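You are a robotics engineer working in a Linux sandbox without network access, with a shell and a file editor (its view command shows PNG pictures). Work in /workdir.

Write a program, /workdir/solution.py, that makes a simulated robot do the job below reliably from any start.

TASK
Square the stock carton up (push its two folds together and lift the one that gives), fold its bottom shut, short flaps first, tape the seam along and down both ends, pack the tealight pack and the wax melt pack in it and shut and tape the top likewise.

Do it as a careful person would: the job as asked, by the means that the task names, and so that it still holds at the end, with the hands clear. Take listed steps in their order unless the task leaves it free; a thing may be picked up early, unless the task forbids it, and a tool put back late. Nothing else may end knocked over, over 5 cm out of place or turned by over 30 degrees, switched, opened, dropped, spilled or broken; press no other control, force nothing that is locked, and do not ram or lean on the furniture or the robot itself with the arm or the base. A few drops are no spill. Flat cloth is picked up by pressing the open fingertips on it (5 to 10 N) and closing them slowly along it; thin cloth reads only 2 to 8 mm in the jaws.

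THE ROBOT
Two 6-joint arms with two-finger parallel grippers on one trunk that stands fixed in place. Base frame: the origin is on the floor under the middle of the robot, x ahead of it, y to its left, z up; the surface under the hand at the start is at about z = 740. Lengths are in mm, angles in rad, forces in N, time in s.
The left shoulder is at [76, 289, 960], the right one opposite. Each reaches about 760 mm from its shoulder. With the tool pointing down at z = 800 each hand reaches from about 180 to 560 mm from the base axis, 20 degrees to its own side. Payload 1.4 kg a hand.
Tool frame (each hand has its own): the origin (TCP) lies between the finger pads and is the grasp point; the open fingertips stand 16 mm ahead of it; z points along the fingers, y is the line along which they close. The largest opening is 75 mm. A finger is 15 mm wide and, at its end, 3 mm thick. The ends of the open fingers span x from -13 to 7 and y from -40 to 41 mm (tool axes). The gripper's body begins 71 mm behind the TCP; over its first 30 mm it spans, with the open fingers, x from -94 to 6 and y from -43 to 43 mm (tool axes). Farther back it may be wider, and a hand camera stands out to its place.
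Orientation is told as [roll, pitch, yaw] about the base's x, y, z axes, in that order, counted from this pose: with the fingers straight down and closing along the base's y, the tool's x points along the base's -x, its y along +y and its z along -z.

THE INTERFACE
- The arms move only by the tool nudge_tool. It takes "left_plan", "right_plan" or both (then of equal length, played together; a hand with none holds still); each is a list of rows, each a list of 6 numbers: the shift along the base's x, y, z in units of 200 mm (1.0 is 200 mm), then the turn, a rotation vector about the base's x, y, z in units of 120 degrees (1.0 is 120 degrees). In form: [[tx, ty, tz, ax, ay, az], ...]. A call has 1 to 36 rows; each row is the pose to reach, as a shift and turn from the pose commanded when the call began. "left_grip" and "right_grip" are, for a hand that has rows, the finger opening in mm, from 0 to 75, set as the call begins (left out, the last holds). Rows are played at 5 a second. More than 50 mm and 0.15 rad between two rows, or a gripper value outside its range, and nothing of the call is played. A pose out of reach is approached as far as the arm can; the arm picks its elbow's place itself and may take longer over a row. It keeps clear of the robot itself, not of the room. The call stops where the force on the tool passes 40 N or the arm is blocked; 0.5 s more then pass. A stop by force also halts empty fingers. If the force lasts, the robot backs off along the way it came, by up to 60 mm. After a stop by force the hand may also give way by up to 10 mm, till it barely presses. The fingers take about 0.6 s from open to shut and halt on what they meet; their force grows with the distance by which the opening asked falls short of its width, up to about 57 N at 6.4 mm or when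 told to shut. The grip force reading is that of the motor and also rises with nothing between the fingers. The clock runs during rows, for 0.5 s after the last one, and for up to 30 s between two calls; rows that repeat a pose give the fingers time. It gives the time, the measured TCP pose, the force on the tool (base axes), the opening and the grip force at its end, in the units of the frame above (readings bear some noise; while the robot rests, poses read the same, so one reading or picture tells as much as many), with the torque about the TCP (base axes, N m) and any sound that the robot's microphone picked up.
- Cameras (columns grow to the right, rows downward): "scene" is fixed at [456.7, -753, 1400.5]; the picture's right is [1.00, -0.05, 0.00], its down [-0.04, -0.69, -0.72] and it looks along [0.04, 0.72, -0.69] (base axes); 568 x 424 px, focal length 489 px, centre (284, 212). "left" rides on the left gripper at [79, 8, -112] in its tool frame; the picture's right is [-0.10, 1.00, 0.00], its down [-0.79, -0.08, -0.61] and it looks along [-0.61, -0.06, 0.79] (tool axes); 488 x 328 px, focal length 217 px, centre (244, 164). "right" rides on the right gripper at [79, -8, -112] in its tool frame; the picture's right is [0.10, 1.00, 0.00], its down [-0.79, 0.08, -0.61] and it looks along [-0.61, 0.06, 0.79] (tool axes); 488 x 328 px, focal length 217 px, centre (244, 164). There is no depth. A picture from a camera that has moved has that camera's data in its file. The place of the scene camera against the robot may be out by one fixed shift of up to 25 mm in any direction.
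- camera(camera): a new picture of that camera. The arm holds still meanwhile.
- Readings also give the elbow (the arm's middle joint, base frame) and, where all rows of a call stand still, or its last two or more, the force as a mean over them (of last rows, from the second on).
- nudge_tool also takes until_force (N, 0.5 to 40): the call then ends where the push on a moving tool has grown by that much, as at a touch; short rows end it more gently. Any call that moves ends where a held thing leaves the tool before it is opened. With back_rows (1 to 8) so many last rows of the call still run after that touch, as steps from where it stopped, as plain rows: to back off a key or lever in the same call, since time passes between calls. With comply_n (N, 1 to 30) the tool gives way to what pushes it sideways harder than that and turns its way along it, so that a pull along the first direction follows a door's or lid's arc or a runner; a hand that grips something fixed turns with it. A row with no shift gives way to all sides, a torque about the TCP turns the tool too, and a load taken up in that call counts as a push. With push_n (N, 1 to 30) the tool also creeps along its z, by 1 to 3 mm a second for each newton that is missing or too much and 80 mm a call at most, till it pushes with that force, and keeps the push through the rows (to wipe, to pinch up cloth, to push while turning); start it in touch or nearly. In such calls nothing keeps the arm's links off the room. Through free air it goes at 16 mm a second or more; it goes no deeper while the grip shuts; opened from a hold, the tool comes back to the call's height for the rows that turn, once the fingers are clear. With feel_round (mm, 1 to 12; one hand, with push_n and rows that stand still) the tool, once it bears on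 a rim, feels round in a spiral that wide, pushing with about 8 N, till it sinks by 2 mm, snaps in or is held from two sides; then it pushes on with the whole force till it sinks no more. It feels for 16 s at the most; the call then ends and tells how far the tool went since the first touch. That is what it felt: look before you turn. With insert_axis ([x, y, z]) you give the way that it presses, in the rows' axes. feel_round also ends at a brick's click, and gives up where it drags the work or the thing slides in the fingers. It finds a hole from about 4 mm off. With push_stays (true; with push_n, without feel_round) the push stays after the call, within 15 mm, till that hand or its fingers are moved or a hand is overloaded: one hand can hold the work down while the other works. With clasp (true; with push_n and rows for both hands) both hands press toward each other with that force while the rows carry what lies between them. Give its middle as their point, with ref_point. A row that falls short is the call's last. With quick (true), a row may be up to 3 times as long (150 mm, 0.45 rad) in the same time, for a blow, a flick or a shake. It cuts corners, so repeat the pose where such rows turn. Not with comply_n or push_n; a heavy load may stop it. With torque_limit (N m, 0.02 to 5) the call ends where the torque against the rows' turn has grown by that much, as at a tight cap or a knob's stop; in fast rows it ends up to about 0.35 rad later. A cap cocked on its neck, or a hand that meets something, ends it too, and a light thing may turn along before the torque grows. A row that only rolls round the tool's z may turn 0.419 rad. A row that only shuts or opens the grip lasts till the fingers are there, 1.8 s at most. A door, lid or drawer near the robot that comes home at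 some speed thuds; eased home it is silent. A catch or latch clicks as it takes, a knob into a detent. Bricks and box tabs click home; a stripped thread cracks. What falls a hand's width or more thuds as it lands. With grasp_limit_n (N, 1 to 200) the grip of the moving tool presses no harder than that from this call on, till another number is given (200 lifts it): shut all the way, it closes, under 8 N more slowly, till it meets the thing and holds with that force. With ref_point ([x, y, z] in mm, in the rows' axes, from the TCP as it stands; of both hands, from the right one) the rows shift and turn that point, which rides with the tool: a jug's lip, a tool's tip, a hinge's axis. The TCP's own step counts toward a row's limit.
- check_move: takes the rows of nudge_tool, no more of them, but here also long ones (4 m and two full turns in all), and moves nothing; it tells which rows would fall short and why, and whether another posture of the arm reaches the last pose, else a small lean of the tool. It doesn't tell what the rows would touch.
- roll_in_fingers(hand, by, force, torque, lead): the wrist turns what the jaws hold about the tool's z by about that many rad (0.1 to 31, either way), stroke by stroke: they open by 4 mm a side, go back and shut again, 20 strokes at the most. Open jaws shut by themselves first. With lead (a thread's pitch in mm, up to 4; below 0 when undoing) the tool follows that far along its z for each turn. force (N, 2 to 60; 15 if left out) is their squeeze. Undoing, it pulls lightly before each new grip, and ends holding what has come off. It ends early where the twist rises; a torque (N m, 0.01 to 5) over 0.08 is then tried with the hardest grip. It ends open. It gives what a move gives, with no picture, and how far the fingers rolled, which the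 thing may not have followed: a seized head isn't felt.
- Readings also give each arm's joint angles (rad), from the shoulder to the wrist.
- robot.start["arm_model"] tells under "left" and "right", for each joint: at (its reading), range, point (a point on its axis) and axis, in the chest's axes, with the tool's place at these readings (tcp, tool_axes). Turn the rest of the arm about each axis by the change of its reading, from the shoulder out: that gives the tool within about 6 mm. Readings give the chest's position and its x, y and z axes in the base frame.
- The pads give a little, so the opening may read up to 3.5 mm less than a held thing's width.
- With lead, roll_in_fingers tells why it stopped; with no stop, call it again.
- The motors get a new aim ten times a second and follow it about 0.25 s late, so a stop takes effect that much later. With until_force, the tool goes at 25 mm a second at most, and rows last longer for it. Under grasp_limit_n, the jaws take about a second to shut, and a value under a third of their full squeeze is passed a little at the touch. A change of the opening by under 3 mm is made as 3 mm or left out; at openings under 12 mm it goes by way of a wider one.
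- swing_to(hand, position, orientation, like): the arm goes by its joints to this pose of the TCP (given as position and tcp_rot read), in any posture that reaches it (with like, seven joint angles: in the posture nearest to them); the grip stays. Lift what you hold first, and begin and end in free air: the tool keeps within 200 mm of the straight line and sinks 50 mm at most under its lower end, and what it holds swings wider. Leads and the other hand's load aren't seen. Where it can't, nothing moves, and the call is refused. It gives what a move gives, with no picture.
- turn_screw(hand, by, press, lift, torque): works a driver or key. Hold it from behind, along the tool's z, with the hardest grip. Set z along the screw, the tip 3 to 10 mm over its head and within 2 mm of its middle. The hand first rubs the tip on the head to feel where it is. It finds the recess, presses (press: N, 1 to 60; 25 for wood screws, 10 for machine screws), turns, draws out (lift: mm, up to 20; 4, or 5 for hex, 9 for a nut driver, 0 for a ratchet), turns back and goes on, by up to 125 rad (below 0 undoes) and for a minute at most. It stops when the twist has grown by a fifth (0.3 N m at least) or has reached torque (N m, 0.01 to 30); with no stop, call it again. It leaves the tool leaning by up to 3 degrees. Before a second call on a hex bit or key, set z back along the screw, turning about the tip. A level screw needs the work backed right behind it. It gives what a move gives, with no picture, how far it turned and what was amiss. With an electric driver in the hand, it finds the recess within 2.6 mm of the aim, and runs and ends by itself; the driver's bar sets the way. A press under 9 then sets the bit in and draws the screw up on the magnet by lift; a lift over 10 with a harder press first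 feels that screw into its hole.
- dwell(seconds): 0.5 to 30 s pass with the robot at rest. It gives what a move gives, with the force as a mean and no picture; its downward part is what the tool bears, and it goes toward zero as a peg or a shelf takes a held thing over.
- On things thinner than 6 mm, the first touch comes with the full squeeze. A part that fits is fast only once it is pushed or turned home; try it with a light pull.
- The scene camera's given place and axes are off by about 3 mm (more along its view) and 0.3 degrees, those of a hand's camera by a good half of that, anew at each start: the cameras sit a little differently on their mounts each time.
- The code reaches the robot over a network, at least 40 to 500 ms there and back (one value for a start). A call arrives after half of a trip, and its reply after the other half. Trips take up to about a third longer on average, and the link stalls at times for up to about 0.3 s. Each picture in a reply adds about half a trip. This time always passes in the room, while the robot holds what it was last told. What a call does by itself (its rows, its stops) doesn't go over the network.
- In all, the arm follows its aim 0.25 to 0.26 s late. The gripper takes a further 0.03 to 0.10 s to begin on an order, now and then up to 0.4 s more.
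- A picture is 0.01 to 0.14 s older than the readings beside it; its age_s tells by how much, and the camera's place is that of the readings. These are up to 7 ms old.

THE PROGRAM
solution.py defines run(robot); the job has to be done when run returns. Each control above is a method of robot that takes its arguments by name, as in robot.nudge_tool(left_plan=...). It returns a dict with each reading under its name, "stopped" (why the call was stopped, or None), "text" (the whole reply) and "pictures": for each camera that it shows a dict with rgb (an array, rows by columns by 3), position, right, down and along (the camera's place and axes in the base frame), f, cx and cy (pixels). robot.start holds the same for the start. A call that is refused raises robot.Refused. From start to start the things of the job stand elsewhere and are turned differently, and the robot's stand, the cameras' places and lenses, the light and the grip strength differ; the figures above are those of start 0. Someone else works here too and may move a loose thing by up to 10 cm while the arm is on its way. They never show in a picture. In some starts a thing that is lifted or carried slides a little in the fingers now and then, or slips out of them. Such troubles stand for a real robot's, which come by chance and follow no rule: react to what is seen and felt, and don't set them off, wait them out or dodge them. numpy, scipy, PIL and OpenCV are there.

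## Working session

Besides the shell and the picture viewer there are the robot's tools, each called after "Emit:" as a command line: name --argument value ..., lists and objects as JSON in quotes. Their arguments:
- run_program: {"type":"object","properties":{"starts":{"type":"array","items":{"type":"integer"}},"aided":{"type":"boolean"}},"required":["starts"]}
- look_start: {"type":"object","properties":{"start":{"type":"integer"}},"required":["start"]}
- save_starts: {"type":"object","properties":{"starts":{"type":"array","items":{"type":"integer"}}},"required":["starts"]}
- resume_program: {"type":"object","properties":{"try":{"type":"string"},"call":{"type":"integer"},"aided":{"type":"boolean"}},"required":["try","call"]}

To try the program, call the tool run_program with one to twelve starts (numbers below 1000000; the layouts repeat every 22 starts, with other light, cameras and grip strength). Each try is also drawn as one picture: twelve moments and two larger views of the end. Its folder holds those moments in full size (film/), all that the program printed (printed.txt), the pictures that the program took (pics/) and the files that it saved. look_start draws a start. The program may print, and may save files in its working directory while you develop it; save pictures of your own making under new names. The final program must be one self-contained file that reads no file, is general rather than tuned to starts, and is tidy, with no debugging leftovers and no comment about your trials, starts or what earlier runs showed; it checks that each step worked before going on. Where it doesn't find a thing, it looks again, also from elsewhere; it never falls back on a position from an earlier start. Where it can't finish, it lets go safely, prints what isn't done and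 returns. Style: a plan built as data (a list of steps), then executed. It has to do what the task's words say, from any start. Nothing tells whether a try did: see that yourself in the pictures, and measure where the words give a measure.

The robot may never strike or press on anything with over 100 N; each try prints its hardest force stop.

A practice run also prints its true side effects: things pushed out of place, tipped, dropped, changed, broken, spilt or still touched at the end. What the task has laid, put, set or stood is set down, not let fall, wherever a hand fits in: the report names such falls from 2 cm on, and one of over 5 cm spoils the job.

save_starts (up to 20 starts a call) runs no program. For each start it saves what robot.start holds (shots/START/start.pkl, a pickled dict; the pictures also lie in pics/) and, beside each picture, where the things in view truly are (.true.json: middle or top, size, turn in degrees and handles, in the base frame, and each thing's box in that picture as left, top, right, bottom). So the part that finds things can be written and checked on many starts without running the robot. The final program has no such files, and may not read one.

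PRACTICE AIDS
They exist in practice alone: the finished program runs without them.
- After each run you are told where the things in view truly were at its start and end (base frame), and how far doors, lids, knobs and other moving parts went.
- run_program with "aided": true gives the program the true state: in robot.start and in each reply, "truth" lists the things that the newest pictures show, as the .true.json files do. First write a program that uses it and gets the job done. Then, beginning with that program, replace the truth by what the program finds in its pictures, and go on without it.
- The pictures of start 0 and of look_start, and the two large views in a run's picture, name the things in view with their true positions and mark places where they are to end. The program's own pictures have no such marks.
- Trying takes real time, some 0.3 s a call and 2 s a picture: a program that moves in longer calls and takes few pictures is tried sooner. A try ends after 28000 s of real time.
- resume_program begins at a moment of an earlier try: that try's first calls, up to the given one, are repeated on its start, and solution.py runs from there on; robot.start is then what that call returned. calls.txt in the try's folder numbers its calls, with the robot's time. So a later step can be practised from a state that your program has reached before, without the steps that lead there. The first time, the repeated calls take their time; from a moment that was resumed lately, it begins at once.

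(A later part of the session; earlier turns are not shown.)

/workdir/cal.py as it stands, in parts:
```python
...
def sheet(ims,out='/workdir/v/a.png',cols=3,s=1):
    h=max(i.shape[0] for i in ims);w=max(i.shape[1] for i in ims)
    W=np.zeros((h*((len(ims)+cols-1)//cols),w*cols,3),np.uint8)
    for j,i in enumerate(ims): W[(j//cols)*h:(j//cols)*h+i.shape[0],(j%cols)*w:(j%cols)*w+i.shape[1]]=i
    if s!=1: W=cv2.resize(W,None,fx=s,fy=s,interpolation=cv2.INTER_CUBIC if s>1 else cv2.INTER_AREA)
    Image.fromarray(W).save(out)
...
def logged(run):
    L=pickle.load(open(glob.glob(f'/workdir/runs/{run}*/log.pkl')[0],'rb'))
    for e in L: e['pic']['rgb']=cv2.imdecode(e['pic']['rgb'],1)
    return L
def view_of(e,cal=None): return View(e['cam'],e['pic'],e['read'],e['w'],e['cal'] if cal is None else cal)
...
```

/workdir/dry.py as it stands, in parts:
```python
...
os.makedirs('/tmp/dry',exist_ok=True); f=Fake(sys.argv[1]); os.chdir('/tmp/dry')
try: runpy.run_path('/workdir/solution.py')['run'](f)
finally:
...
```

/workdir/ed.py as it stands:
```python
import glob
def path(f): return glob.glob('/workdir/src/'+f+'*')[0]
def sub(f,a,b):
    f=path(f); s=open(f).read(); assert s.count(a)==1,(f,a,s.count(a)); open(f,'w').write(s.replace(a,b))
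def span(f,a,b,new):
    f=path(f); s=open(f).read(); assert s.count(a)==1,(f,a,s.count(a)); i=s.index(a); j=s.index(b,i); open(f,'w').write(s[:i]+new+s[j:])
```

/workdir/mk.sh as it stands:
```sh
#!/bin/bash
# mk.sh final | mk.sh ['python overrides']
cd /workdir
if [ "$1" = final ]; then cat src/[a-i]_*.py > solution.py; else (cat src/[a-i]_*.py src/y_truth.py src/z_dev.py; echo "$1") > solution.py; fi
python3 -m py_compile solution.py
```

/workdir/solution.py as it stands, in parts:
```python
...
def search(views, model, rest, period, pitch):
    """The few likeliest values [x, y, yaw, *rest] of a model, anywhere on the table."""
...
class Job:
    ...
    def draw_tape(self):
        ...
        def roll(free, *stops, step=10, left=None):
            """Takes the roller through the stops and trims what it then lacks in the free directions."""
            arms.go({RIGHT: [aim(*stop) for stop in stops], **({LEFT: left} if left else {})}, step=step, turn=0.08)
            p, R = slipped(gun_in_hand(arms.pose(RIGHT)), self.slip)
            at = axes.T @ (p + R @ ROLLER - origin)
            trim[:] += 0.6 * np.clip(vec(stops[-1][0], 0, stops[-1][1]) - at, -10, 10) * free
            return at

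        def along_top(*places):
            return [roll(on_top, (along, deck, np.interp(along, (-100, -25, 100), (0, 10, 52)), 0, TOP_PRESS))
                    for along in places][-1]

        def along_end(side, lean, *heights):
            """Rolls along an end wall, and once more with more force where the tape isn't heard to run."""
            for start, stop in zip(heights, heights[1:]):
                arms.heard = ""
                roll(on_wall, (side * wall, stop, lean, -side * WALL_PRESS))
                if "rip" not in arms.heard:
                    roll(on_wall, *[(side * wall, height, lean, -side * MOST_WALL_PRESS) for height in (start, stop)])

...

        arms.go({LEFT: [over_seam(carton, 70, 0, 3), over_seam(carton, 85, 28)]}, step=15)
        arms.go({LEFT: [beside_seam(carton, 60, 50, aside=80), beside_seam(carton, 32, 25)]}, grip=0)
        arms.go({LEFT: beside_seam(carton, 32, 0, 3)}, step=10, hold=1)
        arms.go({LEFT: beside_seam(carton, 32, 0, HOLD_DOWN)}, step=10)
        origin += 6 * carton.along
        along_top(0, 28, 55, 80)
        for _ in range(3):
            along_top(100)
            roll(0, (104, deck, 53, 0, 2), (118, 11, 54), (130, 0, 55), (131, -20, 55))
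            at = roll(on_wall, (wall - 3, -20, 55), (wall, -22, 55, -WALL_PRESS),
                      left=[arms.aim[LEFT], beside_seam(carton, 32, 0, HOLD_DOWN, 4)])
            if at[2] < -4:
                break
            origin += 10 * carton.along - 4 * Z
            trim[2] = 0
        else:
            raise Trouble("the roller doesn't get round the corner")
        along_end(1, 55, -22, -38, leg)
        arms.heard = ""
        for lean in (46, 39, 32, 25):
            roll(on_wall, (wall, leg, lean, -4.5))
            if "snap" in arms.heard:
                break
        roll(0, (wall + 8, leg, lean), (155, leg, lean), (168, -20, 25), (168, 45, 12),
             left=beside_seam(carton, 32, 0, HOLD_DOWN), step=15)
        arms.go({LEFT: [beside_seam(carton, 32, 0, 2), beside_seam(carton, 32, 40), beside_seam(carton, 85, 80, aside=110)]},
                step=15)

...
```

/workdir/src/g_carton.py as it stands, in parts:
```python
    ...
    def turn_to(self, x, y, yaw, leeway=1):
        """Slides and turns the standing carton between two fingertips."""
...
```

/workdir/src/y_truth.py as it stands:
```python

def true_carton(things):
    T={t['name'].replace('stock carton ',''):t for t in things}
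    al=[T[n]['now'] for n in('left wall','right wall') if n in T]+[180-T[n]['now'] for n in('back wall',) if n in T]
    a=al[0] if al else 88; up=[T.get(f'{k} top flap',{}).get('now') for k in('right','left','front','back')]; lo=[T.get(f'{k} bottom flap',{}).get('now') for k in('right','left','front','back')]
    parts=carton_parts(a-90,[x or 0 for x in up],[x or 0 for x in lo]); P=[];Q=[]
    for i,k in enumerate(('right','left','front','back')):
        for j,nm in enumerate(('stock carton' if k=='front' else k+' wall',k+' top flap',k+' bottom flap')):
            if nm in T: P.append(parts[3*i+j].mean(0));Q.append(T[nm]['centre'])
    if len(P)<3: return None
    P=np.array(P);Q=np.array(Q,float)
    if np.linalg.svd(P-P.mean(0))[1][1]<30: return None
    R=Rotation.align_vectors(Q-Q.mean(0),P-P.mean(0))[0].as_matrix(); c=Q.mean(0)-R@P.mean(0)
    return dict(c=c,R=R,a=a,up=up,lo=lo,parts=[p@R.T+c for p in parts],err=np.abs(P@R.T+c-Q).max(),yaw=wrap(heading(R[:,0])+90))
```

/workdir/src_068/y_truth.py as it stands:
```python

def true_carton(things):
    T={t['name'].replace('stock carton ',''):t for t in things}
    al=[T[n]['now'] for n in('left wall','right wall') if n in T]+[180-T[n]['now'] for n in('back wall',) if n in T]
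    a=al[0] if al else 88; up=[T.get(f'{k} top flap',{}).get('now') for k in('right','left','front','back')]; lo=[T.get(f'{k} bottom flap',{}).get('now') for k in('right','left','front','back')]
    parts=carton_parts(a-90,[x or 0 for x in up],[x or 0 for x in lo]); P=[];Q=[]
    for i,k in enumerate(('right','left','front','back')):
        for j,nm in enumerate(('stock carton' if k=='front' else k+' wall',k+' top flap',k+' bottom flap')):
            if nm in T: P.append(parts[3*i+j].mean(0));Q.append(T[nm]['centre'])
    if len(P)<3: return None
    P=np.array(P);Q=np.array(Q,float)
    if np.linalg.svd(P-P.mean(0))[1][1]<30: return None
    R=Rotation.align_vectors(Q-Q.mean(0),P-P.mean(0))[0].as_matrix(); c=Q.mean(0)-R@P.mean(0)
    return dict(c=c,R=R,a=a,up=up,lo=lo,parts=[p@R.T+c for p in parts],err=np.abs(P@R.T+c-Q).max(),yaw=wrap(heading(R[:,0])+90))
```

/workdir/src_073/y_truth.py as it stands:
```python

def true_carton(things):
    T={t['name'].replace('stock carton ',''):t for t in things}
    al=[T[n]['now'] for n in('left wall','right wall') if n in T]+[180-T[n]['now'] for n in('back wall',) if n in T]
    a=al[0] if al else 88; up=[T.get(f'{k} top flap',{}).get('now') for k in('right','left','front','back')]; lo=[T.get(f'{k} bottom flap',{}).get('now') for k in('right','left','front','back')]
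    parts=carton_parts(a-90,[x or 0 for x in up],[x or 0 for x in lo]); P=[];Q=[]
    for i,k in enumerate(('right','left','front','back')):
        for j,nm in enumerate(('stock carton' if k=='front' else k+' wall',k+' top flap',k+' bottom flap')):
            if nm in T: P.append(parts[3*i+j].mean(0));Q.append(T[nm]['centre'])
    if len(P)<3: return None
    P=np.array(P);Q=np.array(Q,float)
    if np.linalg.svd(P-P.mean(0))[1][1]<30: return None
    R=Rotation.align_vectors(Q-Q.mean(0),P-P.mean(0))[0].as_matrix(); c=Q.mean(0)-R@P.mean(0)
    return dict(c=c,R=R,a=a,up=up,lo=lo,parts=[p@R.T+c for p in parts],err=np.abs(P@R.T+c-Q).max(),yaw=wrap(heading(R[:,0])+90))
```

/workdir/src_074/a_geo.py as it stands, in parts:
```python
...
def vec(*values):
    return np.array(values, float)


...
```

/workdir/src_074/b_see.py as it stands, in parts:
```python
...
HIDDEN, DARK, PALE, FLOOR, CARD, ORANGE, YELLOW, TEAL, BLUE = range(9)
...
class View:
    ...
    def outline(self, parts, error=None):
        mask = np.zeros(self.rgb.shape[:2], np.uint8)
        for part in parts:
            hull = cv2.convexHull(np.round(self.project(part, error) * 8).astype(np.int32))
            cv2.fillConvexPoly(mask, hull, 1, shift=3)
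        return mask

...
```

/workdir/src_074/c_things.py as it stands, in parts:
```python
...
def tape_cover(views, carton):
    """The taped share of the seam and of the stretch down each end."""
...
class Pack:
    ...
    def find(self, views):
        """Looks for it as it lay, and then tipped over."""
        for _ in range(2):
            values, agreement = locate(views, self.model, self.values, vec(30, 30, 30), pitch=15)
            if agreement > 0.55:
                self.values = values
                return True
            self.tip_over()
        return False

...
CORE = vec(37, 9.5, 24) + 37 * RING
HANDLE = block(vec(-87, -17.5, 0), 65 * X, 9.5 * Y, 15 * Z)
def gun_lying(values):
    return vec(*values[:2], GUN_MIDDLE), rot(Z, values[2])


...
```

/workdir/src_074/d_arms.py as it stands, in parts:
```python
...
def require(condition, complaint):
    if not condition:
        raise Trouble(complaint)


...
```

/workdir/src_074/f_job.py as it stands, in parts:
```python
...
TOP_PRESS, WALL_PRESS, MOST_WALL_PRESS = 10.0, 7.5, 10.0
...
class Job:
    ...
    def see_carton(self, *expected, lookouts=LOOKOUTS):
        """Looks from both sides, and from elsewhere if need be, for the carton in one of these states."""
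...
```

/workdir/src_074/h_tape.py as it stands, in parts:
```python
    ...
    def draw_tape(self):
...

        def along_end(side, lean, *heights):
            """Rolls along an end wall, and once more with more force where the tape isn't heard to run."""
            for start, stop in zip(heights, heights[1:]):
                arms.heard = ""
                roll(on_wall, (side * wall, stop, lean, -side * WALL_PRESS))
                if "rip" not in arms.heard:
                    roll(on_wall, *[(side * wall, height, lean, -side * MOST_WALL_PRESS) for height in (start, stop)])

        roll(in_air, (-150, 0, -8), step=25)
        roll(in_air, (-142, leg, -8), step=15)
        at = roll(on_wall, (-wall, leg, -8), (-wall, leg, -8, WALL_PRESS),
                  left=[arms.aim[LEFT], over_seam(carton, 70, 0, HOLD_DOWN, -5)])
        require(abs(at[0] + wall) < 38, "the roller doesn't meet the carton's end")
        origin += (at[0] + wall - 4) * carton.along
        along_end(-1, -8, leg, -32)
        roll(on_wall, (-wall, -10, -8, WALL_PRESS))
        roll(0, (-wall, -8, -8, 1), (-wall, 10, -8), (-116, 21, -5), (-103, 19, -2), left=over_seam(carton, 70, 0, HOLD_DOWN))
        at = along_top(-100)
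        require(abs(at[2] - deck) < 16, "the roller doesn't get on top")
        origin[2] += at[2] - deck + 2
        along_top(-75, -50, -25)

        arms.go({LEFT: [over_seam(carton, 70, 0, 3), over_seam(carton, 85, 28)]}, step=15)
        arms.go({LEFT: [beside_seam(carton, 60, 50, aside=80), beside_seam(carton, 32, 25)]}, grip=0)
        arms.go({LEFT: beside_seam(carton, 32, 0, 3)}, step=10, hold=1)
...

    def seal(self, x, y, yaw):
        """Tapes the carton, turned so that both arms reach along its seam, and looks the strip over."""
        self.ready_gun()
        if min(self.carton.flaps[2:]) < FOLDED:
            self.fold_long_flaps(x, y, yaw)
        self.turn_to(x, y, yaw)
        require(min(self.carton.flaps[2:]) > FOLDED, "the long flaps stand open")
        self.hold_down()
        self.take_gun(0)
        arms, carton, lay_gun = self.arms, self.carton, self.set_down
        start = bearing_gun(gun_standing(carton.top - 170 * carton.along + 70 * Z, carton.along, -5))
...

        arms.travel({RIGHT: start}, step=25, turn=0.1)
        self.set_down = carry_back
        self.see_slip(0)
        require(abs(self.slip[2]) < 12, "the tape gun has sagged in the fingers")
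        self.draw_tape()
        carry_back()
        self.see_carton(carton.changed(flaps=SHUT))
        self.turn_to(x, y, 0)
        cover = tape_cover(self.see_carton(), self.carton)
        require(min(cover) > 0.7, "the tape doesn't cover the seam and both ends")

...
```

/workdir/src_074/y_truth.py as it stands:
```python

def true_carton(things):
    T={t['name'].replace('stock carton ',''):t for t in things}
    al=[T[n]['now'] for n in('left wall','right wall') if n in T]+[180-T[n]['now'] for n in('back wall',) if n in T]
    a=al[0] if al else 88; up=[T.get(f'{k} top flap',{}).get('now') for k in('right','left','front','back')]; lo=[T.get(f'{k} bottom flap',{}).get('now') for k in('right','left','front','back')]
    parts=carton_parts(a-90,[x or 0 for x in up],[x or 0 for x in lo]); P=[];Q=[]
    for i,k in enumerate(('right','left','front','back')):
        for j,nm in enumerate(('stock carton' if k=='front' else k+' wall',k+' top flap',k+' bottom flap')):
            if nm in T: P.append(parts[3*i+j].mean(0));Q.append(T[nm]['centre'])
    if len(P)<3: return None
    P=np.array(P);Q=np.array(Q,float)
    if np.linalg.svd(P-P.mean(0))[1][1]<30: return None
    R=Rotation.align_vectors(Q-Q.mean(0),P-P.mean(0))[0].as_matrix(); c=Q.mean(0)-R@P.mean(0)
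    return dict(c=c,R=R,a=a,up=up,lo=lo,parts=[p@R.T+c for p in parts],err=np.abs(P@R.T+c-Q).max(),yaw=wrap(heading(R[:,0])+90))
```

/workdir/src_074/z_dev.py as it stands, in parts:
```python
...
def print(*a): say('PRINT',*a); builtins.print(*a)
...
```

```bash
cd /workdir && python3 - <<'E'
from ed import *
sub('f','''        if agreement > 0.55:
            self.gun = values
        return agreement > 0.55
''','''        found = agreement > 0.55 and gun_shows_blue(views, values)
        if found:
            self.gun = values
        return found
''')
open('src/c_things.py','a').write('''

def gun_shows_blue(views, values):
    """Whether the handle and the roll's core are seen where a gun lying there would have them."""
    def share(view, part):
        inside = view.outline([part @ R.T + p]) > 0
        return (view.classes[inside] == BLUE).sum() / max(inside.sum(), 1)

    p, R = gun_lying(values)
    return all(max(share(view, part) for view in views) > 0.35 for part in (HANDLE, CORE))
''')
sub('h','''    def seal(self, x, y, yaw):
        """Tapes the carton, turned so that both arms reach along its seam, and looks the strip over."""
''','''    def is_taped(self, x, y):
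        """Turns the shut carton straight and tells whether tape covers its seam and both ends."""
        self.turn_to(x, y, 0)
        return min(tape_cover(self.see_carton(), self.carton)) > 0.7

    def seal(self, x, y, yaw):
        """Tapes the carton, turned so that both arms reach along its seam, and looks the strip over."""
        if min(self.carton.flaps[2:]) > 78 and self.is_taped(x, y):
            return
''')
sub('h','''        self.turn_to(x, y, 0)
        cover = tape_cover(self.see_carton(), self.carton)
        require(min(cover) > 0.7, "the tape doesn't cover the seam and both ends")''','''        require(self.is_taped(x, y), "the tape doesn't cover the seam and both ends")''')
E
cat > t9.py <<'E'
from cal import *
import re
for d in sorted(glob.glob('runs/07[04]_*')+glob.glob('runs/067_*')+glob.glob('runs/064_*')):
    L=logged(d[5:]); txt=open(d+'/out.txt').read()
    k,q,x,y,a=re.findall(r' gun #(\d+) q([\d.]+) \((-?\d+),(-?\d+),(-?\d+)\)',txt)[0]
    cal={h:[e for e in L[8:] if e['cam']==h][0]['cal'] for h in HANDS}
    V=[view_of(e,cal[e['cam']]) for e in L[:8]]; p,R=gun_lying(vec(float(x),float(y),float(a)))
    print(d[-3:],q,[round(max((v.classes[v.outline([part@R.T+p])>0]==BLUE).sum()/max(1,v.outline([part@R.T+p]).sum()) for v in V),2).item() for part in (HANDLE,CORE)],end='; ')
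E
python3 t9.py; ls runs/075_start209/pics | grep png | tail -42 | tr '\n' ' '; sed -n 345,430p runs/075_start209/calls.txt | awk '{printf "%s:%s:%s ", $1,$2,substr($4,1,1)}'
```

```text
rt0 0.74 [0.88, 0.84]; rt9 0.80 [0.89, 0.86]; rt3 0.80 [1.0, 0.85]; rt4 0.84 [0.9, 0.77]; rt5 0.82 [0.85, 0.82]; rt6 0.80 [0.96, 0.85]; rt7 0.81 [0.87, 0.85]; rt8 0.83 [0.85, 0.88]; t11 0.81 [0.81, 0.88]; t12 0.85 [0.89, 0.8]; t16 0.81 [0.88, 0.86]; t17 0.78 [0.86, 0.91]; t18 0.73 [0.9, 0.83]; t19 0.87 [0.73, 0.91]; t20 0.80 [0.88, 0.89]; t21 0.82 [0.77, 0.9]; 110 0.74 [0.93, 0.84]; 111 0.81 [0.81, 0.9]; 112 0.78 [0.86, 0.87]; 113 0.79 [0.97, 0.83]; 114 0.84 [0.85, 0.76]; 115 0.80 [0.92, 0.84]; 116 0.80 [0.91, 0.87]; 117 0.79 [0.88, 0.87]; 118 0.81 [0.82, 0.89]; 119 0.78 [0.87, 0.83]; 121 0.83 [0.84, 0.9]; 122 0.84 [0.93, 0.83]; 375_right.png 383_left.png 384_right.png 386_left.png 387_right.png 397_left.png 398_right.png 400_left.png 404_right.png 411_right.png 446_right.png 450_right.png 453_left.png 454_right.png 456_left.png 457_right.png 464_left.png 465_right.png 467_left.png 468_right.png 472_left.png 473_right.png 475_left.png 476_right.png 484_left.png 485_right.png 487_left.png 491_right.png 496_right.png 530_right.png 534_right.png 536_left.png 537_right.png 539_left.png 540_right.png 547_left.png 548_right.png 550_left.png 551_right.png 553_right.png 560_right.png 564_right.png 345:663.5:n 346:668.1:n 347:670.6:n 348:672.0:n 349:675.7:n 350:675.9:c 351:676.0:c 352:677.9:n 353:678.0:c 354:680.4:n 355:685.3:n 356:692.1:n 357:692.2:c 358:694.4:n 359:695.4:n 360:696.4:n 361:698.5:n 362:700.5:n 363:708.2:n 364:708.3:c 365:709.7:n 366:711.1:n 367:713.5:n 368:714.8:n 369:716.1:n 370:719.8:n 371:722.4:n 372:723.9:n 373:725.5:n 374:727.1:n 375:730.4:n 376:733.8:n 377:735.7:n 378:738.5:n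 379:740.6:n 380:742.4:n 381:744.2:n 382:746.2:n 383:747.6:n 384:751.7:n 385:753.5:n 386:754.5:n 387:756.0:n 388:757.2:n 389:758.7:n 390:760.1:n 391:761.5:n 392:765.3:n 393:769.6:n 394:771.0:n 395:775.5:n 396:782.1:n 397:782.3:c 398:785.7:n 399:787.3:n 400:788.7:n 401:788.9:c 402:795.6:n 403:795.7:c 404:795.9:c 405:799.8:n 406:799.9:c 407:800.1:c 408:801.9:n 409:804.2:n 410:808.3:n 411:810.2:n 412:811.6:n 413:814.4:n 414:814.5:c 415:814.7:c 416:816.6:n 417:816.7:c 418:816.9:c 419:818.3:n 420:819.6:n 421:821.2:n 422:821.4:c 423:821.6:c 424:824.4:n 425:824.5:c 426:824.7:c 427:826.5:n 428:828.1:n 429:832.2:n 430:834.7:n 
```

```bash
cd /workdir && P=runs/075_start209/pics; python3 - <<'E'
from cal import *
P='runs/075_start209/pics/'
ims=[np.array(Image.open(P+f+'.png').convert('RGB'))[:210,110:380] for f in ('453_left','467_left','468_right','536_left','550_left','551_right')]
L=logged('074_start121'); ims+=[L[k]['pic']['rgb'][:210,110:380] for k in (101,107,108,120,126,127)]
sheet(ims,cols=3,s=1.4)
E
```

```text
(no output)
```

View /workdir/v/a.png

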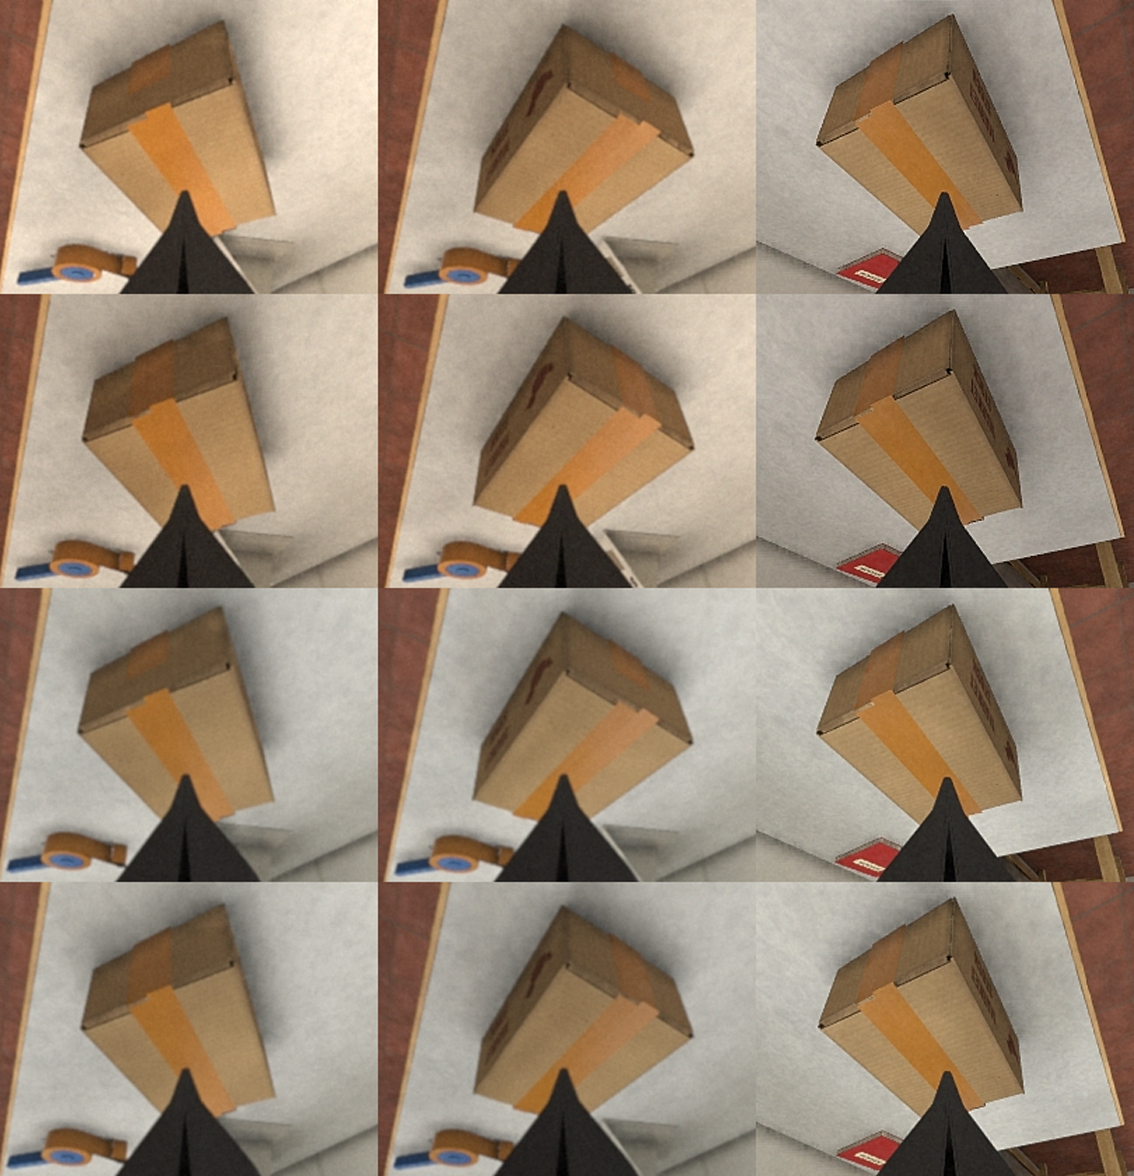

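```bash
cd /workdir && cat > t10.py <<'E'
import glob,re,sys
for d in sorted(glob.glob('runs/'+sys.argv[1]+'*')):
    src=open(d+'/solution.py').read().split('\n')
    n0=[i+1 for i,l in enumerate(src) if 'at = roll(on_wall, (wall - 3' in l][0]; n1=[i+1 for i,l in enumerate(src) if 'along_end(1,' in l][0]; n2=[i+1 for i,l in enumerate(src) if 'roll(on_wall, (wall, leg, lean' in l][0]
    o=''
    for l in open(d+'/out.txt'):
        m=re.match(r'  \. draw_tape:(\d+) ',l)
        if not m or int(m[1]) not in (n0,n1,n2): continue
        t=re.search(r'true\((-?\d+),(-?\d+),(-?\d+)\)(-?\d+) tilt(\d+)',l); r=re.search(r'read\((-?\d+),(-?\d+),(-?\d+)\)(-?\d+)',l); h=l.split('heard:')[1].strip() if 'heard' in l else '-'
        h=h.replace('rip','R').replace('snap','S').replace(', ','')
        if int(m[1])==n0: o+=f"\n{d[-3:]} yaw{(re.search(r'box[^ ]*[)](-?[0-9]+)',l) or '??')[1]} rd{r[1]},{r[2]} tr{t and t[1]},{t and t[2]} L{t and t[4]} T{t and t[5]}:"
        o+=f" {'c' if int(m[1])==n2 else ''}{t and (t[4] if int(m[1])==n2 else t[3])}{h}"
    print(o,end='')
E
python3 t10.py 074
```

```text
110 yaw57 rd124,-8 tr126,2 L58 T89: -21R -35R -58R c49- c42S
110 yaw58 rd124,-5 tr128,4 L57 T88: -26R -40- -46R -64SR c48R c41S
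111 yaw56 rd125,-6 tr127,2 L56 T89: -22R -34- -35- -59R c47- c40S
111 yaw55 rd127,-9 tr127,-3 L57 T88: -23R -38- -41- -59RSR c48- c41S
112 yaw58 rd123,-4 tr127,2 L56 T90: -20R -34R -55R c48- c40S
112 yaw56 rd123,-5 tr127,-3 L57 T89: -22R -37- -42- -62RSR c48- c41S
113 yaw58 rd128,-5 tr127,4 L56 T89: -20R -37R -57R c48- c41S
113 yaw57 rd127,-4 tr126,4 L57 T89: -21R -39R -58RSR c48- c41S
114 yaw56 rd124,-3 tr127,2 L57 T89: -20R -35R -54R c48- c41S
114 yaw57 rd127,-7 tr126,-3 L57 T89: -22R -36R -55R c48SR
115 yaw59 rd128,-2 tr126,8 L56 T89: -22R -37R -58R c47- c40S
115 yaw58 rd131,-10 tr126,3 L57 T88: -25R -42- -44R -64SR c47- c41S
116 yaw57 rd127,-4 tr126,5 L57 T89: -22R -39- -40- -62R c47- c40S
116 yaw57 rd128,-5 tr126,1 L57 T88: -23R -39- -43R -63SR c47- c41S
117 yaw62 rd142,-10 tr125,15 L59 T87: -17R -33R -50R c50- c43- c36S
117 yaw59 rd142,-9 tr128,16 L59 T87: -18R -35R -53R c50SR
118 yaw60 rd124,-6 tr126,3 L57 T89: -18R -37R -56R c47- c41S
118 yaw59 rd125,-9 tr127,3 L56 T88: -24RR -38- -43R -64SR c47- c40S
119 yaw58 rd128,-4 tr127,8 L57 T89: -20R -31R -55R c48- c42S
119 yaw58 rd131,-5 tr126,2 L58 T88: -16R -35R -54R c48SR
121 yaw54 rd110,-0 tr127,-10 L55 T90: -26R -39- -42R -67- -65- c46- c39S
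121 yaw53 rd110,-6 tr126,-12 L56 T89: -26- -41- -47- -63- -66- c46- c40S
121 yaw52 rd110,-7 tr127,-12 L55 T89: -27- -43R -62SR c46- c40S
122 yaw59 rd137,-9 tr126,6 L58 T88: -23R -39- -40- -61R c48- c41S
122 yaw56 rd140,-13 tr126,6 L58 T87: -23R -39- -44R -59SR c48- c41S
```

```bash
cd /workdir && python3 - <<'E'
from ed import *
span('h','        def along_end(side, lean, *heights):','        roll(in_air, (-150, 0, -8), step=25)','''        def along_end(side, lean, *heights):
            """Rolls along an end wall; if the tape isn't heard to run, once more, harder and a little to the side."""
            arms.heard = ""
            for height in heights[1:]:
                roll(on_wall, (side * wall, height, lean, -side * WALL_PRESS))
            if "rip" not in arms.heard:
                trim[1] += 8 * side
                roll(0, *[(side * wall, height, lean, -side * 2) for height in heights[::-1]])
                roll(on_wall, *[(side * wall, height, lean, -side * MOST_WALL_PRESS) for height in heights])

''')
sub('h','''        along_end(-1, -8, leg, -32)
        roll(on_wall, (-wall, -10, -8, WALL_PRESS))
''','''        along_end(-1, -8, leg, -32, -10)
''')
E
sed -n 36,60p src/h_tape.py; ./mk.sh "TRUST_TAPE=False;RESUME=('074_start121',16);LAST=16"
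```

```text
        def along_top(*places):
            return [roll(on_top, (along, deck, np.interp(along, (-100, -25, 100), (0, 10, 52)), 0, TOP_PRESS))
                    for along in places][-1]

        def along_end(side, lean, *heights):
            """Rolls along an end wall; if the tape isn't heard to run, once more, harder and a little to the side."""
            arms.heard = ""
            for height in heights[1:]:
                roll(on_wall, (side * wall, height, lean, -side * WALL_PRESS))
            if "rip" not in arms.heard:
                trim[1] += 8 * side
                roll(0, *[(side * wall, height, lean, -side * 2) for height in heights[::-1]])
                roll(on_wall, *[(side * wall, height, lean, -side * MOST_WALL_PRESS) for height in heights])

        roll(in_air, (-150, 0, -8), step=25)
        roll(in_air, (-142, leg, -8), step=15)
        at = roll(on_wall, (-wall, leg, -8), (-wall, leg, -8, WALL_PRESS),
                  left=[arms.aim[LEFT], over_seam(carton, 70, 0, HOLD_DOWN, -5)])
        require(abs(at[0] + wall) < 38, "the roller doesn't meet the carton's end")
        origin += (at[0] + wall - 4) * carton.along
        along_end(-1, -8, leg, -32, -10)
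        roll(0, (-wall, -8, -8, 1), (-wall, 10, -8), (-116, 21, -5), (-103, 19, -2), left=over_seam(carton, 70, 0, HOLD_DOWN))
        at = along_top(-100)
        require(abs(at[2] - deck) < 16, "the roller doesn't get on top")
        origin[2] += at[2] - deck + 2
```

Emit:
resume_program --try "074_start121" --call 338 --aided true

```text
start 121: the program ran to its end; ended at 829 s after 66 calls; force stops 0; side effects: none; picture: runs/080_start121/film.png
truly, at the start (base frame, mm): stock carton middle [535.0, -157.0, 742.0], turned -113.0 degrees; tealight pack middle [363.0, 115.0, 760.0], turned 99.0 degrees; stock carton inside top [494.0, -140.0, 823.0], turned -113.0 degrees; wax melt pack middle [600.0, 87.0, 758.0], turned -24.0 degrees; stock carton back bottom flap middle [389.0, -269.0, 751.0], turned to 0.0 degrees (shut 90.0, open 0.0); stock carton right bottom flap middle [381.0, -299.0, 745.0], turned to -0.0 degrees (shut 90.0, open 0.0); stock carton front bottom flap middle [451.0, -122.0, 742.0], turned to 0.0 degrees (shut 90.0, open 0.0); stock carton left bottom flap middle [466.0, -96.0, 748.0], turned to 0.0 degrees (shut 90.0, open 0.0); stock carton back wall middle [473.0, -305.0, 751.0], turned to 178.0 degrees (shut 90.0, open 0.0); stock carton right wall middle [462.0, -333.0, 745.0], turned to 2.0 degrees (shut 90.0, open 0.0); stock carton left wall middle [547.0, -129.0, 748.0], turned to 2.0 degrees (shut 90.0, open 0.0); stock carton back top flap middle [558.0, -340.0, 751.0], turned to 0.0 degrees (shut 90.0, open 0.0); stock carton right top flap middle [542.0, -366.0, 745.0], turned to -0.0 degrees (shut 90.0, open 0.0); stock carton front top flap middle [619.0, -192.0, 742.0], turned to 0.0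 degrees (shut 90.0, open 0.0); stock carton left top flap middle [627.0, -163.0, 748.0], turned to 0.0 degrees (shut 90.0, open 0.0)
truly, at the end (base frame, mm): stock carton middle [554.0, -37.0, 792.0], turned -95.0 degrees; stock carton right top flap middle [464.0, -104.0, 836.0], turned to 95.1 degrees (shut 90.0, open 0.0); stock carton right wall middle [463.0, -144.0, 792.0], turned to 87.6 degrees (shut 90.0, open 0.0); blue tape gun middle [410.0, -510.0, 769.0], turned 46.0 degrees; stock carton back top flap middle [431.0, -33.0, 843.0], turned to 90.3 degrees (shut 90.0, open 0.0); stock carton left wall middle [481.0, 78.0, 792.0], turned to 87.6 degrees (shut 90.0, open 0.0); stock carton left top flap middle [480.0, 38.0, 839.0], turned to 90.0 degrees (shut 90.0, open 0.0); stock carton back wall middle [390.0, -29.0, 792.0], turned to 92.4 degrees (shut 90.0, open 0.0); stock carton front top flap middle [513.0, -33.0, 843.0], turned to 90.3 degrees (shut 90.0, open 0.0)
truly, parts that move: stock carton back bottom flap turns from 90 (shut) to 0 (open) degrees: 0 at the start, 0 to 90.5 on the way, 90 at the end; stock carton right bottom flap turns from 90 (shut) to 0 (open) degrees: -0 at the start, -5 to 159.3 on the way, 89.7 at the end; stock carton front bottom flap turns from 90 (shut) to 0 (open) degrees: 0 at the start, -1.5 to 90.5 on the way, 90 at the end; stock carton left bottom flap turns from 90 (shut) to 0 (open) degrees: 0 at the start, -1 to 159.9 on the way, 89.7 at the end; stock carton back wall turns from 90 (shut) to 0 (open) degrees: 178 at the start, 45 to 178 on the way, 92.4 at the end; stock carton right wall turns from 90 (shut) to 0 (open) degrees: 2 at the start, 2 to 135 on the way, 87.6 at the end; stock carton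 left wall turns from 90 (shut) to 0 (open) degrees: 2 at the start, 2 to 135 on the way, 87.6 at the end; stock carton back top flap turns from 90 (shut) to 0 (open) degrees: 0 at the start, -1.6 to 90.4 on the way, 90.3 at the end
```

```bash
cd /workdir && grep -E "draw_tape|^ tape" runs/080_start121/out.txt | sed -E 's/\|L[^r]*read/read/; s/box.*90 //; s/w2[0-9.]+\/[0-9]+//; s/  \. draw_tape://' | cut -c1-130 | sed -n '3,5p;18,40p'
```

```text
1535 c354 t723 |R(646,-130,991) e(39,-39,3) F(3,-5,-2)  read(-131,1,-48)-8 true(-124,2,-47)-8 tilt91 heard: rip
1539 c355 t725 |R(651,-130,1003) e(37,-34,-6) F(10,-4,-8)  read(-131,1,-35)-9 true(-124,6,-36)-9 tilt90 heard: rip
1539 c356 t726 |R(650,-129,1030) e(36,-33,-6) F(6,-3,-8)  read(-131,2,-8)-9 true(-126,6,-10)-8 tilt90 heard: rip
1551 c369 t757 |R(334,92,1019) e(15,4,54) F(2,-2,6)  read(74,-3,9)46 true(85,-6,9)45 tilt90 heard: rip
1553 c370 t758 |R(298,117,1004) e(11,3,46) F(-0,-4,6)  read(100,-4,9)53 true(109,-7,9)52 tilt90 heard: rip
1554 c371 t762 |R(263,145,971) e(-1,-2,-31) F(0,0,-1)  read(140,4,-20)54 true(151,-4,-24)53 tilt91 
1555 c372 t764 |R(279,128,959) e(-22,16,-29) F(-3,2,-1)  read(110,-13,-23)58 true(127,-12,-28)56 tilt89 
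1563 c373 t765 |R(279,129,948) e(-21,16,-21) F(-5,4,0)  read(110,-11,-34)58 true(126,-11,-39)56 tilt90 heard: rip
1563 c374 t766 |R(279,129,926) e(-22,16,-21) F(-5,3,0)  read(110,-10,-57)58 true(126,-11,-62)56 tilt90 heard: snap, rip
1566 c375 t768 |R(297,117,943) e(-11,5,-33) F(-1,4,-5)  read(111,-10,-61)49 true(126,-10,-66)47 tilt89 
1566 c376 t769 |R(312,105,957) e(-14,6,-37) F(-2,4,-8)  read(111,-9,-60)42 true(126,-10,-64)41 tilt89 heard: snap
1569 c377 t773 |R(342,88,1089) e(-1,1,-44) F(-2,0,-10)  read(176,3,40)12 true(196,-3,38)10 tilt90 
1571 c378 t777 read(176,3,40)12 true(195,-3,38)10 tilt90 
 tape [1.0, 1.0, 1.0] []
```

```bash
cd /workdir && ./mk.sh "TRUST_TAPE=True;RESUME=('074_start121',16);LAST=16" && python3 - <<'E'
s=open('solution.py').read()
a="            along_top(100)\n"
assert a in s
s=s.replace(a,"            along_top(100); trim[1] += 36\n")
open('solution.py','w').write(s)
E
cat > tw.sh <<'E'
grep -E "draw_tape|^ tape" runs/$1*/out.txt | sed -E 's/\|L[^r]*read/read/; s/box.*90 //; s/w2[0-9.]+\/[0-9]+//; s/  \. draw_tape://; s/\|R\([^)]*\) e\([^)]*\)//' | cut -c1-130 | sed -n '19,40p'
E
chmod +x tw.sh
```

```text
(no output)
```

Emit:
resume_program --try "074_start121" --call 338 --aided true

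```text
start 121: the program ran to its end; ended at 785 s after 48 calls; force stops 0; side effects: wk carton front top is still touched; wk tape gun is still touched; picture: runs/081_start121/film.png
truly, at the start (base frame, mm): stock carton middle [535.0, -157.0, 742.0], turned -113.0 degrees; tealight pack middle [363.0, 115.0, 760.0], turned 99.0 degrees; stock carton inside top [494.0, -140.0, 823.0], turned -113.0 degrees; wax melt pack middle [600.0, 87.0, 758.0], turned -24.0 degrees; stock carton back bottom flap middle [389.0, -269.0, 751.0], turned to 0.0 degrees (shut 90.0, open 0.0); stock carton right bottom flap middle [381.0, -299.0, 745.0], turned to -0.0 degrees (shut 90.0, open 0.0); stock carton front bottom flap middle [451.0, -122.0, 742.0], turned to 0.0 degrees (shut 90.0, open 0.0); stock carton left bottom flap middle [466.0, -96.0, 748.0], turned to 0.0 degrees (shut 90.0, open 0.0); stock carton back wall middle [473.0, -305.0, 751.0], turned to 178.0 degrees (shut 90.0, open 0.0); stock carton right wall middle [462.0, -333.0, 745.0], turned to 2.0 degrees (shut 90.0, open 0.0); stock carton left wall middle [547.0, -129.0, 748.0], turned to 2.0 degrees (shut 90.0, open 0.0); stock carton back top flap middle [558.0, -340.0, 751.0], turned to 0.0 degrees (shut 90.0, open 0.0); stock carton right top flap middle [542.0, -366.0, 745.0], turned to -0.0 degrees (shut 90.0, open 0.0); stock carton front top flap middle [619.0, -192.0, 742.0], turned to 0.0 degrees (shut 90.0, open 0.0); stock carton left top flap middle [627.0, -163.0, 748.0], turned to 0.0 degrees (shut 90.0, open 0.0)
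truly, at the end (base frame, mm): stock carton front top flap middle [509.0, 6.0, 843.0], turned to 90.3 degrees (shut 90.0, open 0.0); stock carton left top flap middle [431.0, 15.0, 839.0], turned to 90.0 degrees (shut 90.0, open 0.0); blue tape gun middle [340.0, 126.0, 951.0], turned -34.0 degrees; stock carton back top flap middle [465.0, -64.0, 843.0], turned to 90.3 degrees (shut 90.0, open 0.0); stock carton left wall middle [398.0, 38.0, 792.0], turned to 87.6 degrees (shut 90.0, open 0.0); stock carton right top flap middle [543.0, -73.0, 835.0], turned to 95.1 degrees (shut 90.0, open 0.0); stock carton back wall middle [441.0, -96.0, 792.0], turned to 92.4 degrees (shut 90.0, open 0.0); stock carton right bottom flap middle [543.0, -73.0, 745.0], turned to 89.7 degrees (shut 90.0, open 0.0); stock carton right wall middle [577.0, -96.0, 792.0], turned to 87.6 degrees (shut 90.0, open 0.0)
truly, parts that move: stock carton back bottom flap turns from 90 (shut) to 0 (open) degrees: 0 at the start, 0 to 0 on the way, 0 at the end; stock carton right bottom flap turns from 90 (shut) to 0 (open) degrees: -0 at the start, -0 to 89.8 on the way, 89.7 at the end; stock carton front bottom flap turns from 90 (shut) to 0 (open) degrees: 0 at the start, 0 to 0 on the way, 0 at the end; stock carton left bottom flap turns from 90 (shut) to 0 (open) degrees: 0 at the start, 0 to 0 on the way, 0 at the end; stock carton back wall turns from 90 (shut) to 0 (open) degrees: 178 at the start, 92.4 to 178 on the way, 92.4 at the end; stock carton right wall turns from 90 (shut) to 0 (open) degrees: 2 at the start, 2 to 87.6 on the way, 87.6 at the end; stock carton left wall turns from 90 (shut) to 0 (open) degrees: 2 at the start, 2 to 87.6 on the way, 87.6 at the end; stock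 carton back top flap turns from 90 (shut) to 0 (open) degrees: 0 at the start, 0 to 90.4 on the way, 90.3 at the end
Could not tape the top: a pose was out of reach
Not done: tape the top
```

```bash
cd /workdir && ./tw.sh 081
```

```text
1553 c369 t757  F(0,-5,6)  read(98,-4,9)53 true(108,-11,10)52 tilt90 heard: rip
1554 c370 t762  F(-0,1,-0)  read(140,43,-18)54 true(152,30,-22)53 tilt91 
1555 c371 t764  F(-3,5,-3)  read(109,27,-22)57 true(129,23,-27)55 tilt89 
1563 c372 t765  F(-4,5,-1)  read(110,28,-34)57 true(128,22,-39)55 tilt90 
1563 c373 t766  F(-4,4,-1)  read(110,29,-56)57 true(128,22,-60)55 tilt90 
1563 c374 t768  F(-0,-3,-6)  read(120,40,-29)56 true(133,33,-34)55 tilt90 
1563 c375 t771  F(-7,4,1)  read(107,37,-53)57 true(129,31,-59)55 tilt91 
1566 c376 t772  F(0,7,-10)  read(109,37,-63)49 true(129,32,-69)46 tilt90 
1566 c377 t774  F(-1,6,-8)  read(109,39,-61)42 true(129,33,-66)40 tilt90 heard: snap
1569 c378 t776  F(-1,-0,-7)  read(170,48,-39)30 true(191,35,-44)27 tilt90 brushed out of reach right hand out of reach, approached
```

```bash
cd /workdir && cat > t11.py <<'E'
import glob,re,sys,numpy as np
rows=[]
for pat in sys.argv[1:]:
  for d in sorted(glob.glob('runs/'+pat+'*')):
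    src=open(d+'/solution.py').read().split('\n')
    def ln(s): return [i+1 for i,l in enumerate(src) if s in l and 'def ' not in l]
    n0=ln('at = roll(on_wall, (-wall, leg')[0]; tops=ln('along_top('); far=ln('at = roll(on_wall, (wall - 3'); w0=ln('along_end(-1,')
    for l in open(d+'/out.txt'):
        m=re.match(r'  \. draw_tape:(\d+) ',l)
        if not m or int(m[1]) not in [n0]+tops+far: continue
        t=re.search(r'true\((-?\d+),(-?\d+),(-?\d+)\)(-?\d+) tilt(\d+)',l); r=re.search(r'read\((-?\d+),(-?\d+),(-?\d+)\)(-?\d+)',l)
        if int(m[1])==n0: rows.append((d[-3:],[]))
        if t: rows[-1][1].append((int(t[2]),int(r[2]),'rip' in l.split('heard')[-1] and 'heard' in l,int(t[1])))
for n,r in rows: print(n,' '.join(f"{a}{'' if h else '!'}" for a,b,h,x in r))
A=np.array([[x for x in r] for n,r in rows if len(r)==11],float)
np.set_printoptions(precision=1,suppress=True,linewidth=200)
for nm,B in (('bottom',A[0::2]),('all',A)):
    print(nm,'true',B[:,:,0].mean(0),B[:,:,0].std(0)); print('read',B[:,:,1].mean(0),B[:,:,1].std(0)); print('diff sd',(B[:,:,0]-B[:,:,1]).std(0))
print('along',A[:,:,3].mean(0),'min step',np.diff(A[:,:,3],axis=1).min(0))
E
python3 t11.py 067 070 074
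```

```text
rt3 4! 4 2 2 2 1 0 0 0 1 2
rt3 1 3 0 2 1 2 1 1 4 4 4
rt4 -2! 2 -4 -4 -3 -3 -3 -2 -1 -1 1
rt4 -3 -3 -4 -5 -6 -6 -4 -6 -5 -6 -5
rt5 4! 2! 3! 5 5 5 4 4 4 7 10
rt5 2 1 0 2 2 3 2 2 4 5 7
rt6 1! 2 1 -1 0 -1 -2 -1 -2 -1 1
rt6 0 2 1 0 -1 -1 -1 -2 0 -1 -1
rt7 0! 0 0 0 1 2 4 4 6 8 13
rt7 2 3 0 2 2 4 5 5 7 8 13
rt8 2! 2 0 0 0 -1 -1 -1 -1 1 2
rt8 0 1 -1 -1 -1 -1 -1 0 0 0 2
t12 6! 5 1 1 2 2 4 5 5 7 10
t16 1! 0 0 1 1 0 1 2 1 4 6
t16 2 3 1 1 1 3 3 3 6 5 6
t17 1 1 0 1 0 0 -1 0 -1 0 2
t17 9! 9! 10! 10! 9! 9! 8! 8! 10! 10! 10!
t17 2 2 2 1 1 1 1 -1 1 1 1
t18 1! 0 -1 0 1 0 1 1 2 3 6
t18 2 4 2 3 2 2 2 2 4 4 5
t19 -4! -4 -4 -4 -4 -5 -4 -4 -4 -3 0
t19 -4 -1 -3 -4 -3 -2 -3 -3 -2 -2 0
t20 2 2 1 2 2 3 2 3 2 3 5
t20 1 0 -1 -1 0 0 -1 -2 0 0 2
t21 -4! -1 -4 -4 -4 -7 -8 -7 -9 -7 -6
t21 -2 -1 -3 -4 -4 -4 -5 -7 -5 -5 -6
110 -1! -1 -2 -1 -2 -2 -3 0 0 -1 2
110 1 2 1 3 1 3 3 3 4 3 4
111 0! 1 1 1 1 1 -1 0 -2 -2 2
111 -1 1 -1 -2 -2 -1 -3 -4 -3 -4 -3
112 2! 1 0 -1 -1 1 -1 0 -2 -1 2
112 0 1 -2 -2 -2 -2 -3 -5 -2 -4 -3
113 3 2 1 1 -1 0 0 0 -1 1 4
113 -2 2 -1 -1 -1 -1 1 0 2 1 4
114 0! 2 0 -1 -2 -1 -2 -1 -1 -2 2
114 -2 -1 -4 -3 -3 -3 -4 -5 -4 -5 -3
115 2! 2 2 0 1 0 0 2 2 4 8
115 3 2 0 0 0 2 2 0 3 2 3
116 3! 4 3 3 2 1 1 2 1 3 5
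116 1 1 0 -1 0 -1 0 -1 0 0 1
117 0! 0 -1 0 1 3 4 5 7 9 15
117 0 2 1! 4 3 6 6 8 10 12 16
118 0! 0 -1 0 -1 -2 -2 -1 -2 0 3
118 4 3 1 1 1 1 1 0 2 2 3
119 1! 2 0 1 2 2 2 2 2 5 8
119 -2 1 0 0 0 1 -1 -1 0 1 2
121 1 3 -1 0 -1 -4 -5 -5 -8 -8 -10
121 2 0 0! -2 -3 -4 -5 -7 -8 -10 -12!
121 4 3 0! -1 -2 -4 -5 -8 -8 -11 -12!
122 0! 0 -2 -2 -2 -2 -3 0 1 2 6
122 -1 1 -2 -1 -1 1 1 1 3 4 6
bottom true [ 1.3  1.8  0.2  0.3  0.3  0.2 -0.1  0.4  0.3  1.3  3.7] [2.8 2.3 2.7 2.8 2.7 3.3 3.5 3.6 4.5 5.1 6.1]
read [-2.8 -2.7 -3.1 -3.4 -4.2 -6.2 -7.6 -7.8 -8.6 -8.6 -9.9] [15.  15.3 14.6 14.8 14.8 14.3 14.1 14.3 13.6 13.6 14.2]
diff sd [16.7 16.6 16.7 17.  16.8 16.6 16.4 16.6 16.6 17.  17.3]
all true [ 0.8  1.4 -0.2  0.  -0.1  0.  -0.3 -0.2  0.4  0.9  2.8] [2.4 2.  2.3 2.6 2.5 3.  3.2 3.6 4.2 4.8 5.9]
read [-2.5 -2.4 -2.6 -3.  -3.7 -5.3 -7.  -7.9 -8.2 -8.6 -9.8] [12.1 12.3 11.9 11.9 12.  11.6 11.4 11.6 11.  11.  11.4]
diff sd [13.4 13.3 13.4 13.6 13.6 13.5 13.3 13.6 13.7 14.1 14.3]
along [-125.5  -94.5  -82.4  -52.4  -24.9    7.5   33.4   60.3   82.7  101.6  126.6] min step [25.  6. 23. 23. 28. 19. 21. 16. 13. 19.]
```

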